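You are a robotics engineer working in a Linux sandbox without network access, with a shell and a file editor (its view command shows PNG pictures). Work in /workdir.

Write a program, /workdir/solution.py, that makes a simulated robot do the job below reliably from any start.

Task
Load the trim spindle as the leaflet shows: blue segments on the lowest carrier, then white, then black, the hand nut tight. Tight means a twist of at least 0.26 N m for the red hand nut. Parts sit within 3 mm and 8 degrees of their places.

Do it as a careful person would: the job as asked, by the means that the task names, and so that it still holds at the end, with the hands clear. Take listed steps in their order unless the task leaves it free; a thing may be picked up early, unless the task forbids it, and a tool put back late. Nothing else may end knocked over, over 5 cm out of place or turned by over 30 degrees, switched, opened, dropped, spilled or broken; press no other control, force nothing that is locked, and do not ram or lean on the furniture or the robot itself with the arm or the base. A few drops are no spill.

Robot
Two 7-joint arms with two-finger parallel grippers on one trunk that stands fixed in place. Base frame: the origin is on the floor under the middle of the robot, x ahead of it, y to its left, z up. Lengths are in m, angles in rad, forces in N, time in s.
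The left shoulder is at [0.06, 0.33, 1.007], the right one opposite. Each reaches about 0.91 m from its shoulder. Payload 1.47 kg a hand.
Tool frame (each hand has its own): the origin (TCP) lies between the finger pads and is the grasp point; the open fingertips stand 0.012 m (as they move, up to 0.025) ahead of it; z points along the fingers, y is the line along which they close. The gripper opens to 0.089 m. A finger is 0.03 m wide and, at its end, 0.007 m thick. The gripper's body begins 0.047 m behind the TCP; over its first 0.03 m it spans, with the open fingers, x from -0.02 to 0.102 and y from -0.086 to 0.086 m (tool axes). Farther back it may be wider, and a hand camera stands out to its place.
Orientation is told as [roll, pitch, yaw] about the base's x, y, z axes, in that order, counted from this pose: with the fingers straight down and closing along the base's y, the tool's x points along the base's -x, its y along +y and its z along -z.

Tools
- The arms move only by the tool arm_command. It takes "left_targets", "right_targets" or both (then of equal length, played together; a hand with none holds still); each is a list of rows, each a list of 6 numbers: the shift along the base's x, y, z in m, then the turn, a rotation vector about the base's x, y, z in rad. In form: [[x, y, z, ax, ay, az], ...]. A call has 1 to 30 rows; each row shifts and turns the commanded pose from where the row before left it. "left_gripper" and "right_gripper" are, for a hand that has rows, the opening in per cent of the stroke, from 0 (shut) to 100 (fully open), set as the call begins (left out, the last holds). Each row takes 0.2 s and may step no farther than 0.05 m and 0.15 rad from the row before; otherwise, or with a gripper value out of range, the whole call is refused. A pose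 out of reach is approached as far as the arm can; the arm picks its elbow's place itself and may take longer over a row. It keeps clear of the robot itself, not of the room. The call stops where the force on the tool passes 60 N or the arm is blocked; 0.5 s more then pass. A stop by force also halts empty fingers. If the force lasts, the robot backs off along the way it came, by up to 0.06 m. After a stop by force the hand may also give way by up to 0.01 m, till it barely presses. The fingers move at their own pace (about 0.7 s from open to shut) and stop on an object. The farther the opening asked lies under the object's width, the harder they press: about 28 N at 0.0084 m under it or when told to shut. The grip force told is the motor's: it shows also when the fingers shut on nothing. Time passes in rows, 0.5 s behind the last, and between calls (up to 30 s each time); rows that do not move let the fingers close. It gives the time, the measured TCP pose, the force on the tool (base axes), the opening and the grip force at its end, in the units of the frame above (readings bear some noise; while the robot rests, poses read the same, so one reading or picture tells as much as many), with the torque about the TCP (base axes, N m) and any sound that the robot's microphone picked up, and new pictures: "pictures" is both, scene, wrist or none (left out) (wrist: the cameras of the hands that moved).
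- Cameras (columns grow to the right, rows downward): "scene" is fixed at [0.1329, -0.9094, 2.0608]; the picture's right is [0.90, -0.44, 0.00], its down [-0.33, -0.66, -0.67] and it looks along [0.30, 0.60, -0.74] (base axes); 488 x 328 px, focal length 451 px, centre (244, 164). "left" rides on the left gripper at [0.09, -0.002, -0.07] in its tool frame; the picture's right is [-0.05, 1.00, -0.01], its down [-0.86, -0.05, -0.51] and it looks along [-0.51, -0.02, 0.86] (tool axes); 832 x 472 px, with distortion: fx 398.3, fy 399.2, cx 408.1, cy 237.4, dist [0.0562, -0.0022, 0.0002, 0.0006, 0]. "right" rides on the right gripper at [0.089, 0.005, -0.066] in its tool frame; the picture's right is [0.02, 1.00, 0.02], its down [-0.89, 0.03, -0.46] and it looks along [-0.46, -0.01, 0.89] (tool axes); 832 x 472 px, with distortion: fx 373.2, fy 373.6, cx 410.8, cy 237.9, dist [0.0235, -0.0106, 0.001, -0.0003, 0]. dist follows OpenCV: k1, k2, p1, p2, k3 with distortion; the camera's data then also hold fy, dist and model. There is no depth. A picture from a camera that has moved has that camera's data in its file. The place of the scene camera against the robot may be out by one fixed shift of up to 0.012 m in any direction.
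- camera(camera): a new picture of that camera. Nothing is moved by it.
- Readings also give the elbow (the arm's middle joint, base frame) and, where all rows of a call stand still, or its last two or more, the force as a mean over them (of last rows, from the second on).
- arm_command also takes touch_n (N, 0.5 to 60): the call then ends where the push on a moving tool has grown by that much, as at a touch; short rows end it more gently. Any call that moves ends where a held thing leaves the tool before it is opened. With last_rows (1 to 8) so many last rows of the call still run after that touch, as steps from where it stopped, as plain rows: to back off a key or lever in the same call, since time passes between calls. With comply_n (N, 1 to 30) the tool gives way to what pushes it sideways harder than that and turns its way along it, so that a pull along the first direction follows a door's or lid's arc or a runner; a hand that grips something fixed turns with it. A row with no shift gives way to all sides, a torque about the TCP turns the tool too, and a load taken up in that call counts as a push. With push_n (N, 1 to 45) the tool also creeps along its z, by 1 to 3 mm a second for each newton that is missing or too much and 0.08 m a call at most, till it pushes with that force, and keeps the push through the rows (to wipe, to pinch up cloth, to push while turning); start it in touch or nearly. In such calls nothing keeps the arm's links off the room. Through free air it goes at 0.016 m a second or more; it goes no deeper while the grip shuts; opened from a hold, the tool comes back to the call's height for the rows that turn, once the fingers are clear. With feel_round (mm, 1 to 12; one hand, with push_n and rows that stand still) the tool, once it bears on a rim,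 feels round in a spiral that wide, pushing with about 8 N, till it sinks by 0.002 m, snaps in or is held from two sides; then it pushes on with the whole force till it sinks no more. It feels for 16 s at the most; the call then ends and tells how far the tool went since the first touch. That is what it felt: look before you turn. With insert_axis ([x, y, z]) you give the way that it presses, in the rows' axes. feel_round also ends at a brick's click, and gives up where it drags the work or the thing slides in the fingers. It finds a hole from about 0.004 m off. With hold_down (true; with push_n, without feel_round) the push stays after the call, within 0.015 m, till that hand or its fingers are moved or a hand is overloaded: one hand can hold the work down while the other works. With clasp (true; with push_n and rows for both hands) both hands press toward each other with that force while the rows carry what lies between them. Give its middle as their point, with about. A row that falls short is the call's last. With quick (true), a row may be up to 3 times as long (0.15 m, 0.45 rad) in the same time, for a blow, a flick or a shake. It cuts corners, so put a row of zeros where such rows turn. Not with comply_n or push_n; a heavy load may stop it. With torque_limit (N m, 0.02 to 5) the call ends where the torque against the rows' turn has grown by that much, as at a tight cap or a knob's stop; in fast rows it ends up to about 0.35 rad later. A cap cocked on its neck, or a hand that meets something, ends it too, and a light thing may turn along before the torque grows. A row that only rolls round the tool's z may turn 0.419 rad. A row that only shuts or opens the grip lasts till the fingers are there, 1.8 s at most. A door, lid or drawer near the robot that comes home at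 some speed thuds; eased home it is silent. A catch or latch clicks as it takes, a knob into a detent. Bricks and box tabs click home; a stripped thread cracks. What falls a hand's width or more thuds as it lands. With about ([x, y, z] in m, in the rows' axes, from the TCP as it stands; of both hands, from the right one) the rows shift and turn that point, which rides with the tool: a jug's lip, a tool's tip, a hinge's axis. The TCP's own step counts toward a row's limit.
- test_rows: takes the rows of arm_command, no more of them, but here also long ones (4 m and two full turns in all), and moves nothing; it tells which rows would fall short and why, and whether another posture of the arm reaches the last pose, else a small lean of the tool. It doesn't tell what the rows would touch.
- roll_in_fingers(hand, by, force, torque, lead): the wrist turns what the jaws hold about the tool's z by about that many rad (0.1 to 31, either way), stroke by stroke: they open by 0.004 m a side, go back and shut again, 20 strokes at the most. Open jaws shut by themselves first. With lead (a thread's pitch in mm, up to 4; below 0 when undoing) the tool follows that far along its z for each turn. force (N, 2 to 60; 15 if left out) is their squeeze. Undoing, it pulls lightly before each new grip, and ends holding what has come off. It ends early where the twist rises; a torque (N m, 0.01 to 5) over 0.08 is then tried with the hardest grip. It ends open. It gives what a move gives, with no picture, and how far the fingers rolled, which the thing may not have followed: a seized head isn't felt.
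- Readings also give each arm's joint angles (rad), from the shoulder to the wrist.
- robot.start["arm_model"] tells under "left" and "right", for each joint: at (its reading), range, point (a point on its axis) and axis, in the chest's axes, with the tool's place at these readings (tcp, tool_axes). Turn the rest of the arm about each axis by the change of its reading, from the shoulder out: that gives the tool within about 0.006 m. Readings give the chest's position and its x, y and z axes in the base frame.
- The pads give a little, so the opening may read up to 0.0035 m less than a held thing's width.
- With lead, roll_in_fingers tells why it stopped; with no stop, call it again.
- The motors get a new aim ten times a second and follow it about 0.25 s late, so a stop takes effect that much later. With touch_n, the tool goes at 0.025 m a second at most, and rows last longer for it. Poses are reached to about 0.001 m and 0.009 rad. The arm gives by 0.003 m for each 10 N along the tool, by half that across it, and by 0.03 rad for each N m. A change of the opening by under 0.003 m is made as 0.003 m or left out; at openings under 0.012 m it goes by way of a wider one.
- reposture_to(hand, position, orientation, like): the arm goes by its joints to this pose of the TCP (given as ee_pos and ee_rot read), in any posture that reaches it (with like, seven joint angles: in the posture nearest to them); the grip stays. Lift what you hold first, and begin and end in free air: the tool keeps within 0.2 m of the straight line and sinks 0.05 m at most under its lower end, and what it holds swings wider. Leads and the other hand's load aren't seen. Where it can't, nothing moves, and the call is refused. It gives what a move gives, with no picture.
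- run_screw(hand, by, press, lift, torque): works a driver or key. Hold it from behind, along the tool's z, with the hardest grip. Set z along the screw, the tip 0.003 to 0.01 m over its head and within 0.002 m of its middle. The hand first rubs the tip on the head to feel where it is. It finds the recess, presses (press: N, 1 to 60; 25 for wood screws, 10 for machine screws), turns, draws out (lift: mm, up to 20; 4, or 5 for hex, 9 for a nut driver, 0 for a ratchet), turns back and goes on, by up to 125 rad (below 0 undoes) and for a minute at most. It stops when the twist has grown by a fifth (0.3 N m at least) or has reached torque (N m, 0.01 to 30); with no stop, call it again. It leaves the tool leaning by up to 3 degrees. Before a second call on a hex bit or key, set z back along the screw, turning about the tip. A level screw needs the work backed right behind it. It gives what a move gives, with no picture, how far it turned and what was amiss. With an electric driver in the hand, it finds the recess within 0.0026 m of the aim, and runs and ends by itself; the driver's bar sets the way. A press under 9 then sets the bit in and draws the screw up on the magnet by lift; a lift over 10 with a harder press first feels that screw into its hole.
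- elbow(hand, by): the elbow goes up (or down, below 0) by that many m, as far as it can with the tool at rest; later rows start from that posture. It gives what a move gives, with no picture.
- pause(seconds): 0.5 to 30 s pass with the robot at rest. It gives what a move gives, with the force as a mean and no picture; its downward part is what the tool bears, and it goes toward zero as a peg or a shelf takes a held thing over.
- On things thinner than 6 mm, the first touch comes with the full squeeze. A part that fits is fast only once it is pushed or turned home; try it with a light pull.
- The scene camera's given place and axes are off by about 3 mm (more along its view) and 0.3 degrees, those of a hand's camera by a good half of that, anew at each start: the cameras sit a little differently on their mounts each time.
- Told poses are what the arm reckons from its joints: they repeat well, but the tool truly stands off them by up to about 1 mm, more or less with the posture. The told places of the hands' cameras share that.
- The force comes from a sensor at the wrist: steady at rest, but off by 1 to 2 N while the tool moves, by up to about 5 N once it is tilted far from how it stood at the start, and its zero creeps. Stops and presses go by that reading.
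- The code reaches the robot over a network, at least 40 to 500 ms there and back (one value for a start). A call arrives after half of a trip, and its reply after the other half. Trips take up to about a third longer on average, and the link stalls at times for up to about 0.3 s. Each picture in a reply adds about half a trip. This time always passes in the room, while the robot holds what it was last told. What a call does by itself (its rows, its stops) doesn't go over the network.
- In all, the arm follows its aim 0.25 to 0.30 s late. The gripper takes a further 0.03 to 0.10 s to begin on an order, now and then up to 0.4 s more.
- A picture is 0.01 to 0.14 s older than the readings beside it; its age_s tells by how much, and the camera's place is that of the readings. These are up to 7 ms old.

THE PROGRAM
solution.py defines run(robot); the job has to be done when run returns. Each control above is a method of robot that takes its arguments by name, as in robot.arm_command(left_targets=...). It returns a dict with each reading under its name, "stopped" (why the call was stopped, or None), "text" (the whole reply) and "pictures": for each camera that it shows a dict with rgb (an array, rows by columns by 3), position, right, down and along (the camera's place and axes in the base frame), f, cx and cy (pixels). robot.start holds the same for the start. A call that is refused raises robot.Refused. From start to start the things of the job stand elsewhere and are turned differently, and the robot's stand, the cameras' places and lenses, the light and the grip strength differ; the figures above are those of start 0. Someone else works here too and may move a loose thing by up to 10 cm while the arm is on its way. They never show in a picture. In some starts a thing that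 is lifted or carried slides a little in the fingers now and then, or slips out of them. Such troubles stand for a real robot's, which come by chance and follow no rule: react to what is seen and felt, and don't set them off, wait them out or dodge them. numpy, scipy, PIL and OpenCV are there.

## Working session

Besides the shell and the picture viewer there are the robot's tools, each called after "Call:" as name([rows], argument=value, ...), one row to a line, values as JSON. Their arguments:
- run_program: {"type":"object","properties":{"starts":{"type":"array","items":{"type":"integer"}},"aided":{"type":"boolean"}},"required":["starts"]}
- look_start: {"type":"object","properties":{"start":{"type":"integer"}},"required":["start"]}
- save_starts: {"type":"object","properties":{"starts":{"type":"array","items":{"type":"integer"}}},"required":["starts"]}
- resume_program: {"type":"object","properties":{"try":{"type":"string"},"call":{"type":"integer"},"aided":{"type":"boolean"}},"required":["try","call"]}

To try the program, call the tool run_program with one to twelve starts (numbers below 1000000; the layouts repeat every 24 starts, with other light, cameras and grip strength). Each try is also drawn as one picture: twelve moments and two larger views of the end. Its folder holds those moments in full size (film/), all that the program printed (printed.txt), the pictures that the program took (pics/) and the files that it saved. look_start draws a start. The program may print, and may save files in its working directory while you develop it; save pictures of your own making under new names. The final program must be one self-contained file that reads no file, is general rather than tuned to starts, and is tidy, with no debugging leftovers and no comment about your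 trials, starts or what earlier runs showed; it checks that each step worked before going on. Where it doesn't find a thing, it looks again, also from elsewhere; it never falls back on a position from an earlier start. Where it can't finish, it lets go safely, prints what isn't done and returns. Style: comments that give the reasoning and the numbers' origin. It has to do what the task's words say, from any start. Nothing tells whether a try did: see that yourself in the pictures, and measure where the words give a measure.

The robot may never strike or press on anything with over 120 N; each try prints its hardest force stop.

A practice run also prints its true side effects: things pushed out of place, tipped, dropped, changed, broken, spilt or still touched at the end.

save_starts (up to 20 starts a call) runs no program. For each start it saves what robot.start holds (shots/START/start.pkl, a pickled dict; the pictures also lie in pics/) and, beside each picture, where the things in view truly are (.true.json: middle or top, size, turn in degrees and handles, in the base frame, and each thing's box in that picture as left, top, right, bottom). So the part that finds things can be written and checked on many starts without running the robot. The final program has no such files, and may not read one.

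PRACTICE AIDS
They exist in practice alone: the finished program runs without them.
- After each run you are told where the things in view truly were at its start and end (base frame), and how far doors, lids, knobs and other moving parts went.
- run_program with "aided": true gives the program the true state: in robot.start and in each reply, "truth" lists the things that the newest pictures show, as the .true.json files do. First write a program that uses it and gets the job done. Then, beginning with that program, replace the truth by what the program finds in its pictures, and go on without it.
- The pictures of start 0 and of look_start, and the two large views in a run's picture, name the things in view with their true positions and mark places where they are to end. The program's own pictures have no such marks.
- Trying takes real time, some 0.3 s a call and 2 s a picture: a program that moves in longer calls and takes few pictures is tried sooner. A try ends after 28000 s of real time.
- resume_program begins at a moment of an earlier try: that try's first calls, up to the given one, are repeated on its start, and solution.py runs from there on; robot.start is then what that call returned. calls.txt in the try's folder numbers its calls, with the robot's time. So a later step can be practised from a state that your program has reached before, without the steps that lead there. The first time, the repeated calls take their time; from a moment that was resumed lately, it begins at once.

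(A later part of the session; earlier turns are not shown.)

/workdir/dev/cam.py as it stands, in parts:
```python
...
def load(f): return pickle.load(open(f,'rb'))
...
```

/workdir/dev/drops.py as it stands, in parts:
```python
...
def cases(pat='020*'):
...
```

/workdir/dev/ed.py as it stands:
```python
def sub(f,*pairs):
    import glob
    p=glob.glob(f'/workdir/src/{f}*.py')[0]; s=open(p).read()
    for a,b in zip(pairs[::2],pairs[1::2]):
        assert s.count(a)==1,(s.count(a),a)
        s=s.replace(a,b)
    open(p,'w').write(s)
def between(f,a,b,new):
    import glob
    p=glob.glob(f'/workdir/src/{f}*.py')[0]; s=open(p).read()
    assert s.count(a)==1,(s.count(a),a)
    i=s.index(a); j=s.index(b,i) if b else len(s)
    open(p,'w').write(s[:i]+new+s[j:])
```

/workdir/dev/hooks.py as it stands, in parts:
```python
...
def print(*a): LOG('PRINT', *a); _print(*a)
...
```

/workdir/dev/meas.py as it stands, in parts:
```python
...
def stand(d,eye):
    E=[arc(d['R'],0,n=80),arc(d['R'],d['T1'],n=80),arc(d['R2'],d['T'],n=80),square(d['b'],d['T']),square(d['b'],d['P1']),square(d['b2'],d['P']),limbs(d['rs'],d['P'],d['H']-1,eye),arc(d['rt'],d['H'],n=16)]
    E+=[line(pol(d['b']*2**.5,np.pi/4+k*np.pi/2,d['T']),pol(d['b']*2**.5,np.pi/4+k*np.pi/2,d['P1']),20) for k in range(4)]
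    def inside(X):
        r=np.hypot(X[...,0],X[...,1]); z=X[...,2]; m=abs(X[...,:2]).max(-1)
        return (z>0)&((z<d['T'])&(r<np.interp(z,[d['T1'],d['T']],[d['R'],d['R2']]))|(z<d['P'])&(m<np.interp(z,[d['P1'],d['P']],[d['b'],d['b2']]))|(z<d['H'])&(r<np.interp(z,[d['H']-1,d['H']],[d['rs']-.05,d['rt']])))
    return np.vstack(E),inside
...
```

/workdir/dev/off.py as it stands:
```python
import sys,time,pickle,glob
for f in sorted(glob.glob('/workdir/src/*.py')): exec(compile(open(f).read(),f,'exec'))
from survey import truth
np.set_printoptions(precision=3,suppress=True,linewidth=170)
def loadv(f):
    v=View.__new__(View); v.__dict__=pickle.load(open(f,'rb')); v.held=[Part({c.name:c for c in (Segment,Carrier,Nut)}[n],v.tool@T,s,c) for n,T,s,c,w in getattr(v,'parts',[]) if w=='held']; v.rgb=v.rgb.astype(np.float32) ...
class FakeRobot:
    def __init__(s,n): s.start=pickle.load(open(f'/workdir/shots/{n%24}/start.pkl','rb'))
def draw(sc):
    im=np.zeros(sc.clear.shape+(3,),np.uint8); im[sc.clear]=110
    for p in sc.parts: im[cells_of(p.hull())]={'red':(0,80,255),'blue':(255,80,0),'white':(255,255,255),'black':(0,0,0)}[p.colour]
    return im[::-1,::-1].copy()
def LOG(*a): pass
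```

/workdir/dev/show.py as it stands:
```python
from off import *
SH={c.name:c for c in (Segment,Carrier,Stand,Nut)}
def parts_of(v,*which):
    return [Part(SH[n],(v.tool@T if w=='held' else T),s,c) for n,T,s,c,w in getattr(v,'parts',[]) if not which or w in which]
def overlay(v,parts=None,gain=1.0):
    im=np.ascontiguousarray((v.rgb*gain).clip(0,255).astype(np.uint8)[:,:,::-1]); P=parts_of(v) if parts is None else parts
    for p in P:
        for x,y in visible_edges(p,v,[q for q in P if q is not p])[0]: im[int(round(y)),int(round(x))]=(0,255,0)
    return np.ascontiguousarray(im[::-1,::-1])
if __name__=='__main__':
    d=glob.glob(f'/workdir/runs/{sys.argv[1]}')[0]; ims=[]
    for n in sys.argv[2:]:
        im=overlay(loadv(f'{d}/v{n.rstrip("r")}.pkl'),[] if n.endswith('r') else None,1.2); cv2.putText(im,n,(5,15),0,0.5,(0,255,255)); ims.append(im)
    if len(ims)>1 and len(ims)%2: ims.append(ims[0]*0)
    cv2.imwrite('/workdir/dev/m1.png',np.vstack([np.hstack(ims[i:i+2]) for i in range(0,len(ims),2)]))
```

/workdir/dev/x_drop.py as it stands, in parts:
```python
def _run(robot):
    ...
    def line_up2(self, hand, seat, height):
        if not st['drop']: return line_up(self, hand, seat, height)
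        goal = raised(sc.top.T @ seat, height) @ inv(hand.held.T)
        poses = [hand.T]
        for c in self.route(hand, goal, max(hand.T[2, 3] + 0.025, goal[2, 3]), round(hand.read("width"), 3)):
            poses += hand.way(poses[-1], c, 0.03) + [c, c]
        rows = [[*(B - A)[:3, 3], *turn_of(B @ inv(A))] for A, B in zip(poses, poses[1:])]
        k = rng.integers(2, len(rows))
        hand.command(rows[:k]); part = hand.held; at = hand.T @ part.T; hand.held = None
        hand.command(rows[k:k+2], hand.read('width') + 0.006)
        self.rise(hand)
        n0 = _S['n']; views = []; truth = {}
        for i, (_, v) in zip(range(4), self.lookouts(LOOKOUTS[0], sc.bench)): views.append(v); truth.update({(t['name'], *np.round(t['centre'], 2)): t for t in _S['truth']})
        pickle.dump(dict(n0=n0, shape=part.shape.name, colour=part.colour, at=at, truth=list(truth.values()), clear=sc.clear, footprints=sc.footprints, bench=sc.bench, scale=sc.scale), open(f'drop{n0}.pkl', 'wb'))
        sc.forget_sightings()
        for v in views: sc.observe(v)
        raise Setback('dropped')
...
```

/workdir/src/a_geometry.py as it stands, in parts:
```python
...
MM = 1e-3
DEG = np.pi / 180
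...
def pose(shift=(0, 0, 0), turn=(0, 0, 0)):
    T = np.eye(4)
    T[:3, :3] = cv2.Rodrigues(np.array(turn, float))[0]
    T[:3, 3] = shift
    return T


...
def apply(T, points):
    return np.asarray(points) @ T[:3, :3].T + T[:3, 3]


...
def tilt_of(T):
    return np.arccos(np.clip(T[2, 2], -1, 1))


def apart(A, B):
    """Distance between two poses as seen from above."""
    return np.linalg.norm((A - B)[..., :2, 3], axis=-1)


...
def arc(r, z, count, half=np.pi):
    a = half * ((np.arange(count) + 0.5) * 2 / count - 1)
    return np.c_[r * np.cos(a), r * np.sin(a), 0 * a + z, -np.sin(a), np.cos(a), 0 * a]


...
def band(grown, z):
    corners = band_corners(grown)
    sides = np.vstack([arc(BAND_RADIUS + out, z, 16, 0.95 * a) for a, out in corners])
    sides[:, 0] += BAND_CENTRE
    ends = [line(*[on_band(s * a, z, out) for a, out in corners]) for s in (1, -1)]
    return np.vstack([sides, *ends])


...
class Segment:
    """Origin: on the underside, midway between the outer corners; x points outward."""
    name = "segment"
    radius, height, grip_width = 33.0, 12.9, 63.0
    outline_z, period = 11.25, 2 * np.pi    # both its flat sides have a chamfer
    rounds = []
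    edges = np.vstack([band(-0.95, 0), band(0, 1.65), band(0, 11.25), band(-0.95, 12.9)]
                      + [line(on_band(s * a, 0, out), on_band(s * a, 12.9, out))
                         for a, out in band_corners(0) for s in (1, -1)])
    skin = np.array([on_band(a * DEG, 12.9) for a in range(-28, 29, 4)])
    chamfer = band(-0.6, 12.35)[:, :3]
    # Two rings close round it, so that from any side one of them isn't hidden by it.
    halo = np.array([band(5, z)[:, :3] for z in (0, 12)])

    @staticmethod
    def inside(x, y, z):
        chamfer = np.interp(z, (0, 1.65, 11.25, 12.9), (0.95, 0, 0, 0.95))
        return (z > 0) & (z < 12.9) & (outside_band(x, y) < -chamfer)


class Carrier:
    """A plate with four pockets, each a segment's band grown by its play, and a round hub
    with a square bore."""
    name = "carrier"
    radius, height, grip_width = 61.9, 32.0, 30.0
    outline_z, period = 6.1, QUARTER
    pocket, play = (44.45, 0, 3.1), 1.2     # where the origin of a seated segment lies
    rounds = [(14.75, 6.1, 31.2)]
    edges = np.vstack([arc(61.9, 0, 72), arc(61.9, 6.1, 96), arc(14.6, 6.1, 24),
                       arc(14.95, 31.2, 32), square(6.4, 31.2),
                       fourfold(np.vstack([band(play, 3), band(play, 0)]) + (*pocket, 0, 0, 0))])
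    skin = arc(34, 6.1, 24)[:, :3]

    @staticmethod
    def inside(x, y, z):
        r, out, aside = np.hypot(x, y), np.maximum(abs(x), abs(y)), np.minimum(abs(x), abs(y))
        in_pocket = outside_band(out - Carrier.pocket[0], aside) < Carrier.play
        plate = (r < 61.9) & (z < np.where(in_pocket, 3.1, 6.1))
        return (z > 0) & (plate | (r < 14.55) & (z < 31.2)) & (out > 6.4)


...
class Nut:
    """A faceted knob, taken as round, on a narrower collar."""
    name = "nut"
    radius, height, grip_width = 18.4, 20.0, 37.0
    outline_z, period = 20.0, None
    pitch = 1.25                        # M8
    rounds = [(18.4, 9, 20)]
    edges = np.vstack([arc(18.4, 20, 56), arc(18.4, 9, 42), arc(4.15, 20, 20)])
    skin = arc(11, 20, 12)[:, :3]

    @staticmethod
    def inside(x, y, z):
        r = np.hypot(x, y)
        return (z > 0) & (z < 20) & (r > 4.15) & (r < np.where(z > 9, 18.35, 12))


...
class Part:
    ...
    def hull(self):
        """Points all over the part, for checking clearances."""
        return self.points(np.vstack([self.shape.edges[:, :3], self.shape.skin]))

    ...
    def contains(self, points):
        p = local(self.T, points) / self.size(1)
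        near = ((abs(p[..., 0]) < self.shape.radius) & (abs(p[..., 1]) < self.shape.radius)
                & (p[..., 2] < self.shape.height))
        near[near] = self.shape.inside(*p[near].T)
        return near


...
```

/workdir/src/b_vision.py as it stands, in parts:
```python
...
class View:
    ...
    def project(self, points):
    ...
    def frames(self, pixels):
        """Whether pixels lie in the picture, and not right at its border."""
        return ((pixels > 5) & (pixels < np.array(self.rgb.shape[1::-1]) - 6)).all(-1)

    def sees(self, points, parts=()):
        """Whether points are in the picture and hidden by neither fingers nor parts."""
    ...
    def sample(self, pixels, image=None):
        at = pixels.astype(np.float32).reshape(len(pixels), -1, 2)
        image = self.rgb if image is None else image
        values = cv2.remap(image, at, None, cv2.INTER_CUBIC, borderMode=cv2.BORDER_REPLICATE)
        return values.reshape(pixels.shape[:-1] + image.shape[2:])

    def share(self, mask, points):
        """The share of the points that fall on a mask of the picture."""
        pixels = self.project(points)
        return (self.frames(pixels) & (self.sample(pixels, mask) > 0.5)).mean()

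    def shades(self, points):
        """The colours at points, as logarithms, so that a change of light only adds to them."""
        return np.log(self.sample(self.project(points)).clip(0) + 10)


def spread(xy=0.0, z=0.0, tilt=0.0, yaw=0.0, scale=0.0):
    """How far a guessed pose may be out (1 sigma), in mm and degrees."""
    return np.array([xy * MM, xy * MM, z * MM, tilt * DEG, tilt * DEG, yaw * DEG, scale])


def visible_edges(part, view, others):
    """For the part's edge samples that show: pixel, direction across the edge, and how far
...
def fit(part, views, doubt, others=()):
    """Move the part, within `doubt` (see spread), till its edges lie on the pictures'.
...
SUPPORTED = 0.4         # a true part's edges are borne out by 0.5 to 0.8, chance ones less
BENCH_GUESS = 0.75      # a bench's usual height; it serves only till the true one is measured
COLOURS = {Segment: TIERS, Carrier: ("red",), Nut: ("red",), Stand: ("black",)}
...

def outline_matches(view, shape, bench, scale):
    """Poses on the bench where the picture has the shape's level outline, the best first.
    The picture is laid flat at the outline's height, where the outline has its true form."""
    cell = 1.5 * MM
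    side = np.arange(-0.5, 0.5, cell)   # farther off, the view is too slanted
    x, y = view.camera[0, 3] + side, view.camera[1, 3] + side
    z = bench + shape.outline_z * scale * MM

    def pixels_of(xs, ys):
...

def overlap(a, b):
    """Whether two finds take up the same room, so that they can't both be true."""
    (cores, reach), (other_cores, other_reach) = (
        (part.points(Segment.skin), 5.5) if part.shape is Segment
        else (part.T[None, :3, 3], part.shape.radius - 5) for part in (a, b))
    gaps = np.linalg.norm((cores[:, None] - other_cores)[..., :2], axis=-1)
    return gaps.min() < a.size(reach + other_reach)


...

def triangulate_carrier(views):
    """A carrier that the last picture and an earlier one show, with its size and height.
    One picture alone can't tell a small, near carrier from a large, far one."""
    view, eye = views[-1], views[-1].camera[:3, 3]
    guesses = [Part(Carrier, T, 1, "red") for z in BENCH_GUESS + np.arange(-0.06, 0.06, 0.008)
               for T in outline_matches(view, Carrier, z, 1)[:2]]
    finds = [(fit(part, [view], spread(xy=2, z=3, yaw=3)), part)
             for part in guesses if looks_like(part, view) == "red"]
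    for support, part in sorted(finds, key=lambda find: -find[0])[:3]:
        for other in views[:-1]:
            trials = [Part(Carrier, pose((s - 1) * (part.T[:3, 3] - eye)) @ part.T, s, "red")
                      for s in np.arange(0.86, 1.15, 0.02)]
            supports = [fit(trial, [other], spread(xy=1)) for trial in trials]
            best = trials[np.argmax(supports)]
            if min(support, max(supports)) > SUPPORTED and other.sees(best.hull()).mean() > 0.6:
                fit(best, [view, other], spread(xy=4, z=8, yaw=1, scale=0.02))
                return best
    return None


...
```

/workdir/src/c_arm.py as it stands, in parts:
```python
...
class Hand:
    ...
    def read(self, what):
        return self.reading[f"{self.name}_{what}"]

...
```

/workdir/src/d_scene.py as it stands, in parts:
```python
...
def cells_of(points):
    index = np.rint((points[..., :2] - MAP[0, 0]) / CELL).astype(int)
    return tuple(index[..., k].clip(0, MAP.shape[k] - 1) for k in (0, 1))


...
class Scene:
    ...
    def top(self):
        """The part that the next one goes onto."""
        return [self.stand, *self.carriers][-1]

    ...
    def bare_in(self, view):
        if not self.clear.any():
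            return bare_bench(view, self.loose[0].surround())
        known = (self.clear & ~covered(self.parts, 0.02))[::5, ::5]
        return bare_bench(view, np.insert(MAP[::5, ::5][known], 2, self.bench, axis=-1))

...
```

View /workdir/dev/m1.png

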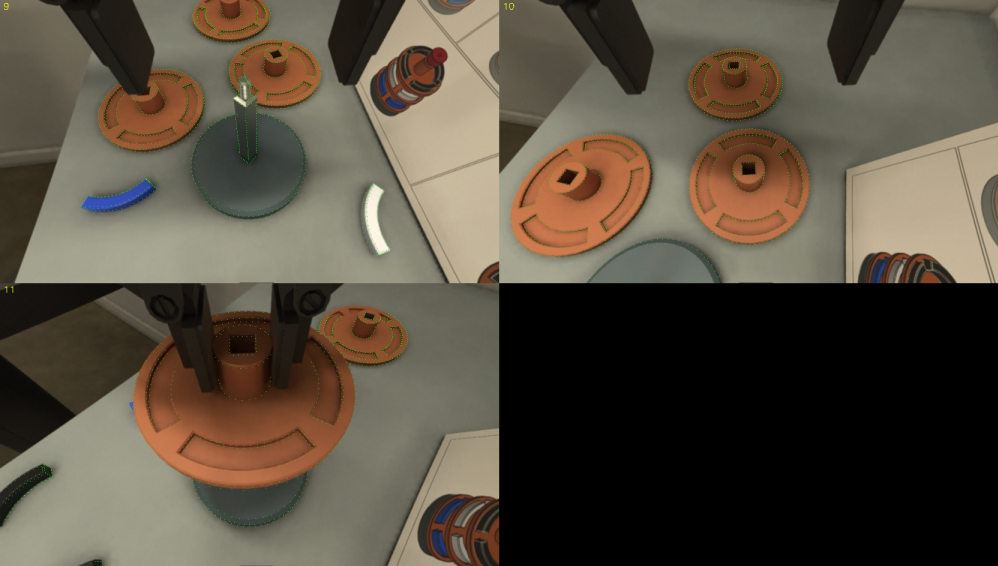

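```bash
cd /workdir && cut -c1-130 runs/012_start1/log.txt | head -11; grep -n "MOVE stand\|has been moved" runs/011_start0/log.txt runs/012_start3/log.txt runs/014_start1/log.txt | cut -c1-150 | head; python - <<'E'
import pickle,sys
sys.path.insert(0,'dev')
from show import *
C=pickle.load(open('dev/cases.pkl','rb'))
ims=[]
for i in (0,1,6,7,8,10,12,16,18,21,25,29,31,32,33,39,40,41):
    d=C[i]; c=np.array(d['new'][0]['centre']) if d['new'] else np.r_[d['at'][:2,3],d['bench']]
    vs=[loadv(f"{d['dir']}/v{d['n0']+k}.pkl") for k in range(4)]
    v=min(vs,key=lambda v:np.linalg.norm(v.camera[:2,3]-c[:2]))
    x,y=v.project(c); im=cv2.getRectSubPix((v.rgb*1.2).clip(0,255).astype(np.uint8),(130,110),(float(x),float(y)))
    im=cv2.resize(im[:,:,::-1],None,fx=1.6,fy=1.6,interpolation=cv2.INTER_CUBIC); cv2.putText(im,str(i),(3,14),0,0.5,(0,255,255)); ims.append(im)
cv2.imwrite('dev/m1.png',np.vstack([np.hstack(ims[i:i+6]) for i in range(0,18,6)]))
for i in (24,34,35,45,46):
    d=C[i]; print(i,[(t['centre'],t['tilt']) for t in d['truth'] if 'nut' in t['name']], d['at'][:3,3])
E
```

```text
  39.9 v7 tri 0.7442 1.016 []
  50.3 v7 felt 0.7451 1.017
  50.3 v7 MOVE stand at [0.682, 0.174] 2 left lean 0 w 12 tw 0 -> [0.64, 0.17] 27
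  79.0 v10 post -0.9534 []
  79.0 v10 MOVE carrier at [0.573, 0.344] 5 left lean 0 w 31 tw 0 SEAT
  92.6 v12 held carrier [0.56 0.53] [-0.5 -0.  -0.1]mm [-0.   0.1 -0.4]deg
  92.6 v12 top stand True [-0.   0.4  0. ]mm [ 0.  0. -0.]deg
  96.2 v12 down carrier stopped in row 7 (left hand): the force on the tool changed by as much as was asked; the commanded pose no
 114.7 v12 down carrier None [ -8.6   3.7 -26.2]mm [ 0.2  0.8 -0.1]deg
 117.4 v12 PRINT Setback: the left arm fell short.
 193.5 v30 post -2.089 []
runs/011_start0/log.txt:3:  57.8 v7 MOVE stand at [0.673, 0.232] -17 left lean 0 w 12 tw 0 -> [0.656, 0.25] -42
runs/012_start3/log.txt:5:  74.6 v9 MOVE stand at [0.734, 0.072] -16 left lean 20 w 12 tw 0 -> [0.6, 0.074] 9
runs/012_start3/log.txt:80: 506.8 v56 PRINT Setback: the stand has been moved.
runs/012_start3/log.txt:104: 687.7 v85 PRINT Setback: the stand has been moved.
runs/014_start1/log.txt:5:  95.6 v13 MOVE stand at [0.684, 0.174] 2 left lean 0 w 12 tw 0 -> [0.64, 0.186] 27
24 [] [0.586 0.17  0.878]
34 [] [ 0.521 -0.03   0.842]
35 [] [ 0.519 -0.058  0.816]
45 [] [0.566 0.22  0.885]
46 [] [0.576 0.231 0.885]
```

View /workdir/dev/m1.png

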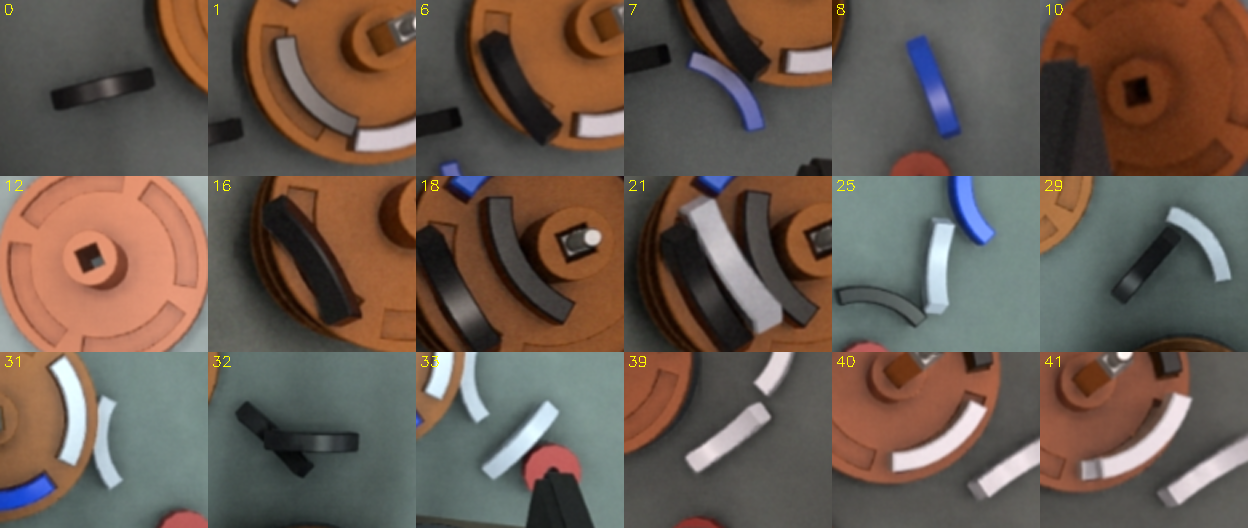

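```bash
cd /workdir/dev && cp -r ../src /tmp/src_018 && cat > /tmp/e3.py <<'E'
from ed import *
between('b', 'def outline_matches(view', 'def overlap(a, b):', '''def grid_pixels(view, x, y, z):
    return view.project(np.stack(np.broadcast_arrays(x[:, None], y, z), axis=-1))


def flat_edges(views, x, y, z):
    """The pictures' edges laid flat on a grid at this height, where whatever lies that high
    has its true form. They are complex numbers with twice the edge's angle, so it is all
    one which side of an edge is the brighter."""
    field = count = 0
    for view in views:
        pixels = grid_pixels(view, x, y, z)
        pixels_per_cell = (x[1] - x[0]) * view.focal[0] / (view.camera[2, 3] - z)
        flat = view.sample(pixels, cv2.GaussianBlur(view.rgb, (0, 0), 0.3 * pixels_per_cell))
        slope = (cv2.Sobel(flat, -1, 0, 1) + 1j * cv2.Sobel(flat, -1, 1, 0)) / 8
        framed = view.frames(pixels)
        field += framed * (slope ** 2).sum(2) / ((abs(slope) ** 2).sum(2) + view.faint ** 2)
        count += framed
    return (field / np.maximum(count, min(len(views), 2))).astype(np.complex64)


def matches(field, x, y, outline, yaws, least):
    """Where an outline, in mm, fits such edges: (score, x, y, yaw), the best first."""
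    at, direction = ((outline[:, k] + 1j * outline[:, k + 1]) for k in (0, 3))
    at = at * MM / (x[1] - x[0])
    half = int(abs(at).max()) + 2
    scores = []
    for turn in np.exp(1j * yaws):
        kernel = np.zeros((2 * half + 1, 2 * half + 1), np.complex64)
        cells = np.rint([(at * turn).real, (at * turn).imag]).astype(int) + half
        np.add.at(kernel, tuple(cells), -(direction * turn) ** 2 / len(at))
        scores.append(sum(cv2.filter2D(f(field), -1, f(kernel), borderType=cv2.BORDER_CONSTANT)
                          for f in (np.real, np.imag)))
    scores = np.array(scores)
    best = scores.max(0)
    peaks = np.argwhere((best == ndimage.maximum_filter(best, 5)) & (best > least))
    return sorted([(best[i, j], x[i], y[j], yaws[scores[:, i, j].argmax()]) for i, j in peaks])[::-1]


def yaws_of(shape):
    """The turns in which a shape's outline has to be tried."""
    return np.arange(0, shape.period, 7.5 * DEG) if shape in (Segment, Carrier) else np.zeros(1)


def outline_matches(view, shape, bench, scale):
    """Upright poses on the bench where the picture has the shape's outline, the best first."""
    side = np.arange(-0.5, 0.5, GRID)   # farther off, the view is too slanted
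    x, y = view.camera[0, 3] + side, view.camera[1, 3] + side
    z = bench + shape.outline_z * scale * MM
    framed = ndimage.binary_dilation(view.frames(grid_pixels(view, x[::10], y[::10], z)))
    if not framed.any():
        return []
    x, y = x[framed.any(1).repeat(10)[:len(x)]], y[framed.any(0).repeat(10)[:len(y)]]
    outline = shape.edges[np.isclose(shape.edges[:, [2, 5]], (shape.outline_z, 0)).all(1)]
    outline[:, :3] *= scale
    return [pose((*place, bench), (0, 0, yaw)) for _, *place, yaw in matches(
        flat_edges([view], x, y, z), x, y, outline, yaws_of(shape), 0.42)]


''')
sub('b', '''BENCH_GUESS = 0.75 ''', '''GRID = 1.5 * MM         # a pixel or two in a picture from the lookouts
BENCH_GUESS = 0.75 ''',
'''def triangulate_carrier(views):''', '''def fallen_guesses(part, views, low, high):
    """Poses, with their scores, in which a fallen part might lie between two corners. A
    segment may have rolled onto its back or its horns, and the nut onto its head."""
    x, y = (np.arange(low[k], high[k], GRID) for k in (0, 1))
    fields = {z: flat_edges(views, x, y, z) for z in np.arange(low[2], high[2], 4 * MM)}
    for roll in {Segment: (0, 50, -50, 90, -90), Nut: (0, 180)}.get(part.shape, (0,)):
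        lying = part.at(pose(turn=(0, roll * DEG, 0)))
        edges = np.c_[lying.points(part.shape.edges[:, :3]), apply(lying.T, part.shape.edges[:, 3:])]
        above = edges[:, None, :3] + np.geomspace(3e-4, 0.04, 30)[:, None] * (0, 0, 1)
        outline = edges[~lying.contains(above).any(1)] / (MM, MM, MM, 1, 1, 1)
        level = np.percentile(outline[:, 2], 60)
        outline = outline[abs(outline[:, 2] - level) < 6]
        for z, field in fields.items():
            for score, *place, yaw in matches(field, x, y, outline, yaws_of(part.shape), 0.25):
                yield score, pose((*place, z - level * MM), (0, 0, yaw)) @ lying.T


def find_fallen(part, views, bares, regions, others):
    """The pose of a part that may lie on others, askew or overturned, or None. It takes two
    pictures or more to tell that."""

    def showing(trial):
        """The pictures that show the place, if the part could be there."""
        core = trial.points(trial.shape.core)
        if any(other.contains(core).mean() > 0.3 for other in others):
            return []
        looks = [(view, bare, core[seen]) for view, bare in zip(views, bares)
                 if (seen := view.sees(core, near(trial))).mean() > 0.6]
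        for view, bare, points in looks:
            red, _, blue = (np.median(view.shades(points), axis=0)
                            - np.log(cv2.mean(view.rgb, bare.astype(np.uint8))[:3] + np.full(3, 10)))
            if view.share(bare, points) > 0.3 or (red - blue > 0.4) != (part.colour == "red"):
                return []
        return [view for view, *_ in looks] if len(looks) > 1 else []

    def near(trial):
        return [other for other in others if apart(other.T, trial.T) < 0.13]

    guesses = [guess for region in regions for guess in fallen_guesses(part, views, *region)]
    finds = []
    for score, T in sorted(guesses, key=lambda guess: -guess[0])[:4000]:
        trial = part.at(T)
        if seen_in := showing(trial):
            for doubt in (1, 0.5):
                support = fit(trial, seen_in, doubt * spread(xy=2, z=3, tilt=10, yaw=4), near(trial))
            finds.append((support * bool(showing(trial)), trial.T, score))
        if len(finds) == 25:
            break
    return sorted(finds, key=lambda find: -find[0])


def triangulate_carrier(views):''')
sub('a', '''    chamfer = band(-0.6, 12.35)[:, :3]
''', '''    core = skin * (1, 1, 0.5)
    chamfer = band(-0.6, 12.35)[:, :3]
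''', '''    skin = arc(34, 6.1, 24)[:, :3]
''', '''    skin = arc(34, 6.1, 24)[:, :3]
    core = skin * (1, 1, 0.5)
''', '''    skin = arc(11, 20, 12)[:, :3]
''', '''    skin = arc(11, 20, 12)[:, :3]
    core = skin * (1, 1, 0.5)
''')
E
PYTHONPATH=. python /tmp/e3.py; cat > tstray.py <<'E'
from show import *
C=pickle.load(open('cases.pkl','rb'))
def setup(i):
    d=C[i]; vs=[loadv(f"{d['dir']}/v{d['n0']+k}.pkl") for k in range(4)]
    sc=Scene(Part(Carrier,pose((0,0,d['bench'])),d['scale'])); sc.loose=parts_of(vs[0],'loose'); sc.stack=parts_of(vs[0],'stack'); sc.stand=parts_of(vs[0],'stand')[0]
    sc.clear=d['clear']; sc.footprints=d['footprints']
    return d,vs,sc
def crop(v,c,parts,label,size=(130,110)):
    x,y=v.project(c); k=1.6; im=cv2.getRectSubPix((v.rgb*1.2).clip(0,255).astype(np.uint8),size,(float(x),float(y)))
    im=cv2.resize(im[:,:,::-1],None,fx=k,fy=k,interpolation=cv2.INTER_CUBIC)
    for p in parts:
        for q in visible_edges(p,v,[])[0]:
            a,b=np.rint((q-(x,y)+np.array(size)/2)*k-0.5).astype(int)
            if 0<=a<im.shape[1] and 0<=b<im.shape[0]: im[b,a]=(0,255,0)
    cv2.putText(im,label,(3,14),0,0.45,(0,255,255)); return im
if __name__=='__main__':
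  for i in map(int,sys.argv[1:]):
    d,vs,sc=setup(i); t0=time.time()
    part=Part(SH[d['shape']],np.eye(4),d['scale'],d['colour'])
    fp=np.vstack(sc.footprints); s=sc.stand.T[:2,3]
    regions=[((*(fp.min(0)[:2]-0.1),sc.bench+0.006),(*(fp.max(0)[:2]+0.1),sc.bench+0.03)),((*(s-0.08),sc.top.T[2,3]+0.012),(*(s+0.08),sc.bench+0.14))]
    F=find_fallen(part,vs,[sc.bare_in(v) for v in vs],regions,sc.parts)
    out=[];seen=[]
    for sup,T,score in F:
        p=part.at(T); h=p.hull(); c=(h.min(0)+h.max(0))/2
        if any(np.linalg.norm(c-o)<0.012 for o in seen): continue
        seen.append(c)
        t=min(d['truth'],key=lambda t:np.linalg.norm(c-t['centre']))
        out.append(f"{sup:.2f}/{score:.2f} z{(c[2]-sc.bench)*1e3:.0f} t{tilt_of(T)/DEG:.0f} [{t['name'][:5]} {np.linalg.norm(c-t['centre'])*1e3:.0f}mm t{t['tilt']}{'*' if t in d['new'] else ''}]")
    print(i,f'{time.time()-t0:.0f}s',' | '.join(out[:4]),flush=True)
E
export OMP_NUM_THREADS=1; python tstray.py 0 1 2 10 11 16 & python tstray.py 25 29 31 39 40 24; wait
```

```text
0 38s 0.58/0.58 z25 t29 [white 146mm t0] | 0.56/0.56 z1 t80 [white 150mm t0] | 0.48/0.56 z4 t99 [white 95mm t0] | 0.00/0.76 z7 t1 [white 4mm t0]
25 39s 0.56/0.55 z10 t79 [trim  107mm t0] | 0.56/0.55 z23 t101 [trim  107mm t0] | 0.48/0.56 z7 t96 [black 140mm t0] | 0.40/0.56 z10 t98 [blue  9mm t0]
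1 38s 0.59/0.60 z26 t29 [white 145mm t0] | 0.58/0.57 z8 t81 [white 147mm t0] | 0.50/0.56 z-2 t99 [white 151mm t0] | 0.46/0.57 z10 t80 [white 94mm t0]
29 39s 0.54/0.60 z19 t2 [blue  15mm t0] | 0.50/0.64 z3 t94 [white 6mm t90] | 0.00/0.77 z6 t1 [blue  1mm t0] | 0.00/0.75 z7 t1 [blue  2mm t0]
2 37s 0.69/0.78 z5 t1 [blue  3mm t180*] | 0.59/0.58 z28 t31 [white 145mm t0] | 0.54/0.56 z10 t100 [white 145mm t0] | 0.52/0.56 z-2 t100 [white 151mm t0]
31 38s 0.58/0.57 z16 t27 [trim  114mm t0] | 0.50/0.59 z0 t85 [white 8mm t90] | 0.44/0.58 z13 t32 [blue  10mm t0] | 0.00/0.71 z6 t5 [blue  3mm t0]
10 7s 0.61/0.47 z22 t11 [trim  6mm t11*] | 0.42/0.36 z21 t2 [trim  7mm t0] | 0.35/0.26 z37 t3 [trim  6mm t0]
11 8s 0.77/0.39 z29 t0 [trim  1mm t0*] | 0.33/0.34 z23 t5 [trim  15mm t0] | 0.30/0.33 z46 t7 [spind 17mm t0] | 0.27/0.31 z42 t19 [trim  13mm t0*]
16 39s 0.55/0.54 z9 t78 [blue  190mm t0] | 0.55/0.54 z11 t101 [blue  190mm t0] | 0.54/0.54 z26 t79 [blue  181mm t0] | 0.53/0.55 z-1 t82 [blue  196mm t0]
39 50s 0.66/0.71 z27 t6 [blue  2mm t0] | 0.61/0.53 z18 t31 [blue  126mm t0] | 0.47/0.54 z8 t100 [white 2mm t90*] | 0.00/0.79 z8 t1 [blue  2mm t0]
40 50s 0.65/0.59 z29 t4 [white 2mm t8*] | 0.64/0.69 z27 t6 [blue  2mm t0] | 0.59/0.57 z21 t29 [blue  125mm t0] | 0.49/0.55 z8 t86 [white 2mm t90]
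24 2s 0.55/0.33 z25 t168 [blue  203mm t0] | 0.53/0.36 z12 t167 [blue  211mm t0] | 0.50/0.34 z110 t176 [blue  31mm t0] | 0.50/0.35 z14 t177 [blue  227mm t0]
```

```bash
cd /workdir/dev && cat > /tmp/e4.py <<'E'
from ed import *
between('b', 'def find_fallen(', 'def triangulate_carrier', '''def find_fallen(part, views, bares, regions, others, clear):
    """The pose of a part that may lie on others, askew or overturned, or None. It takes two
    pictures or more to tell that."""
    benches = [np.log(np.median(view.rgb[bare > 0], axis=0) + 10) for view, bare in zip(views, bares)]

    def near(trial):
        return [other for other in others if apart(other.T, trial.T) < 0.13]

    def showing(trial):
        """The pictures that show the place, if the part could be there."""
        core = trial.points(trial.shape.core)
        if (clear[cells_of(core)].mean() < 0.8
                or any(other.contains(core).mean() > 0.3 for other in near(trial))):
            return []
        alike = [other for other in near(trial) if other.shape is part.shape is Segment]
        seen_in, unexplained = [], []
        for view, bare, bench in zip(views, bares, benches):
            seen = core[view.sees(core, near(trial))]
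            if len(seen) > 0.6 * len(core):
                red, green, blue = np.median(view.shades(seen), axis=0) - bench
                fitting = {"red": red - blue > 0.4, "blue": blue - red > 0.4, "black": abs(red - blue) < 0.4,
                           "white": abs(red - blue) < 0.4 and green > 0}
                if view.share(bare, seen) > 0.3 or not fitting[part.colour]:
                    return []
                seen_in.append(view)
                unexplained.append(view.sees(2 * seen - view.camera[:3, 3], alike).mean())
        return seen_in if len(seen_in) > 1 and np.mean(unexplained) > 0.4 else []

    guesses = [guess for region in regions for guess in fallen_guesses(part, views, *region)]
    finds = []
    for n, (score, T) in enumerate(sorted(guesses, key=lambda guess: -guess[0])[:4000]):
        trial = part.at(T)
        if seen_in := showing(trial):
            for doubt in (1, 0.5):
                support = fit(trial, seen_in, doubt * spread(xy=2, z=3, tilt=10, yaw=4), near(trial))
            finds.append((support * bool(showing(trial)), trial.T, score, n))
        if len(finds) == 25:
            break
    return sorted(finds, key=lambda find: -find[0])


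''')
E
PYTHONPATH=. python /tmp/e4.py; python - <<'E'
s=open('tstray.py').read()
s=s.replace("regions=[((*(fp.min(0)[:2]-0.1),sc.bench+0.006),(*(fp.max(0)[:2]+0.1),sc.bench+0.03))","a=d['at'][:2,3]; regions=[((*(a-0.14),sc.bench+0.008),(*(a+0.14),sc.bench+0.03))")
s=s.replace("regions,sc.parts)","regions,sc.parts,sc.clear)").replace("sup,T,score in F","sup,T,score,n in F").replace("{score:.2f} z","{score:.2f}#{n} z").replace("        p=part.at(T); h","        if not sup: continue\n        p=part.at(T); h").replace("out[:4]","out[:3]")
open('tstray.py','w').write(s)
E
export OMP_NUM_THREADS=1; python tstray.py 0 1 2 3 4 5 6 7 8 12 13 15 16 17 18 19 20 21 22 > /tmp/o1 & python tstray.py 23 25 27 28 29 30 31 32 33 36 38 39 40 41 42 43 34 45 46 > /tmp/o2; wait; cat /tmp/o1 /tmp/o2
```

```text
0 15s 0.50/0.38#172 z4 t91 [black 5mm t90*]
1 15s 0.69/0.42#44 z62 t1 [black 1mm t0*] | 0.53/0.41#57 z3 t88 [black 6mm t90]
2 14s 0.69/0.77#4 z5 t1 [blue  3mm t180*] | 0.39/0.44#85 z18 t27 [blue  12mm t180*]
3 15s 0.71/0.53#21 z6 t2 [black 2mm t0*] | 0.70/0.43#61 z62 t1 [black 1mm t0] | 0.26/0.40#98 z6 t14 [white 15mm t0]
4 14s 
5 15s 0.67/0.60#3 z6 t2 [blue  1mm t180*] | 0.34/0.34#394 z1 t88 [blue  17mm t180*]
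6 15s 0.52/0.42#43 z3 t88 [black 6mm t90*] | 0.47/0.41#60 z5 t83 [black 5mm t90*] | 0.46/0.38#209 z60 t106 [black 4mm t70*]
7 14s 
8 15s 0.56/0.36#248 z11 t87 [blue  3mm t90*] | 0.34/0.38#166 z3 t95 [blue  15mm t90*]
12 5s 0.80/0.42#11 z14 t0 [trim  1mm t0] | 0.76/0.39#12 z29 t0 [trim  1mm t0] | 0.35/0.36#16 z22 t4 [trim  12mm t0]
13 5s 0.76/0.48#6 z59 t0 [spind 0mm t0] | 0.36/0.39#12 z35 t20 [trim  6mm t0]
15 3s 0.76/0.34#2 z15 t0 [trim  1mm t0*] | 0.29/0.26#9 z30 t4 [trim  21mm t0*]
16 11s 0.45/0.46#15 z90 t31 [black 7mm t127*] | 0.33/0.34#197 z89 t87 [black 14mm t127*]
17 11s 0.58/0.44#72 z6 t11 [white 3mm t180*]
18 12s 0.79/0.38#48 z95 t1 [black 3mm t0*] | 0.57/0.33#206 z97 t90 [black 1mm t91] | 0.35/0.33#188 z128 t6 [black 34mm t91]
19 11s 0.64/0.81#1 z6 t4 [white 5mm t0*] | 0.46/0.43#72 z19 t10 [white 12mm t0*] | 0.43/0.38#232 z6 t3 [white 17mm t0*]
20 11s 0.79/0.40#134 z95 t1 [black 3mm t0] | 0.50/0.46#46 z91 t96 [black 5mm t91] | 0.44/0.49#32 z24 t5 [white 20mm t0]
21 12s 0.57/0.39#51 z99 t90 [white 1mm t90*]
22 11s 0.69/0.77#1 z6 t0 [white 2mm t0*] | 0.46/0.58#8 z96 t91 [white 3mm t90]
23 11s 0.70/0.59#8 z92 t4 [blue  3mm t0*] | 0.51/0.46#41 z107 t6 [blue  16mm t0*]
25 16s 0.53/0.49#43 z7 t8 [white 3mm t90*] | 0.44/0.39#182 z71 t9 [white 15mm t0] | 0.38/0.32#834 z66 t103 [white 18mm t0]
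27 16s 0.63/0.67#6 z5 t2 [white 2mm t0*] | 0.47/0.37#439 z71 t8 [white 15mm t0] | 0.35/0.40#229 z3 t86 [white 16mm t0*]
28 15s 0.60/0.48#134 z11 t93 [white 4mm t90*] | 0.47/0.49#113 z2 t94 [white 13mm t90*] | 0.44/0.43#214 z71 t10 [white 15mm t0]
29 15s 0.52/0.43#95 z5 t91 [black 3mm t90*]
30 15s 0.75/0.81#0 z3 t2 [blue  4mm t0*] | 0.55/0.61#25 z16 t2 [blue  13mm t0*] | 0.42/0.54#83 z26 t34 [blue  25mm t0*]
31 15s 0.69/0.47#54 z5 t5 [white 3mm t180*] | 0.63/0.44#98 z10 t94 [white 2mm t90] | 0.43/0.54#20 z4 t81 [white 11mm t90]
32 15s 0.64/0.43#82 z12 t91 [black 3mm t90*] | 0.48/0.41#152 z9 t94 [black 1mm t90*]
33 15s 0.65/0.58#8 z9 t86 [white 1mm t90*] | 0.44/0.42#188 z7 t93 [white 13mm t90*]
36 18s 0.67/0.63#12 z8 t2 [white 3mm t180*] | 0.35/0.35#257 z9 t81 [white 12mm t180*]
38 18s 0.65/0.62#4 z26 t4 [blue  2mm t0*] | 0.43/0.47#72 z25 t100 [blue  15mm t0*]
39 18s 0.57/0.33#542 z12 t87 [white 3mm t90*] | 0.34/0.33#555 z9 t91 [white 22mm t90*]
40 18s 0.65/0.59#10 z29 t4 [white 2mm t8*] | 0.49/0.51#40 z8 t95 [white 2mm t90]
41 18s 0.65/0.47#64 z42 t4 [white 2mm t172*] | 0.47/0.50#37 z4 t76 [white 6mm t90]
42 18s 0.68/0.57#14 z6 t0 [blue  4mm t0*] | 0.63/0.68#1 z26 t8 [blue  1mm t0] | 0.42/0.47#50 z24 t100 [blue  14mm t0]
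43 18s 0.72/0.48#51 z41 t5 [black 3mm t5*] | 0.66/0.42#126 z30 t3 [white 3mm t180]
34 1s 0.53/0.33#14 z13 t173 [white 34mm t90] | 0.31/0.27#50 z91 t168 [trim  29mm t0]
45 1s 0.35/0.28#26 z50 t175 [spind 15mm t0] | 0.25/0.27#31 z39 t167 [trim  23mm t0]
46 1s 0.54/0.31#20 z5 t4 [white 90mm t4] | 0.35/0.30#26 z48 t164 [spind 17mm t0] | 0.33/0.28#34 z62 t171 [spind 3mm t0]
```

```bash
cd /workdir/dev; sed -n 74,83p ../runs/012_start3/log.txt | cut -c1-130; python show.py 012_start3 54 55 56 58 && python -c "
import cv2; a=cv2.imread('m1.png'); cv2.imwrite('m1.png',cv2.resize(a,None,fx=.6,fy=.6,interpolation=cv2.INTER_AREA))"
```

```text
 457.8 v52 seated white segment 0.7682 [-0.9 -0.5 -0. ]mm [-0.3  0.3  0.1]deg
 459.0 v52 MOVE white segment at [0.646, -0.049] -8 right lean 0 w 13 tw 0 -> [0.68, -0.03] -98
 483.4 v54 held white segment [0.64 0.63] [ 0.2 -0.3 -0.3]mm [ 0.   0.2 -1.6]deg
 488.1 v54 MOVE white segment at [0.68, -0.031] -98 right lean 0 w 63 tw 0 SEAT
 506.8 v56 held white segment [0.55 0.55] [-0.7 -0.2 -1.4]mm [-0.6  1.   0.5]deg
 506.8 v56 top carrier False [0. 0. 0.]mm [0. 0. 0.]deg
 506.8 v56 PRINT Setback: the stand has been moved.
 511.5 v57 held white segment [0.57 0.58] [-1.  -0.6 -1. ]mm [-0.2 -0.5 -0.6]deg
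 531.5 v61 MOVE white segment at [0.681, -0.015] -79 right lean -7 w 63 tw 0 SEAT
 549.3 v63 held white segment [0.5  0.51] [-1.7 -0.  -1.4]mm [-0.3  1.1  0.3]deg
```

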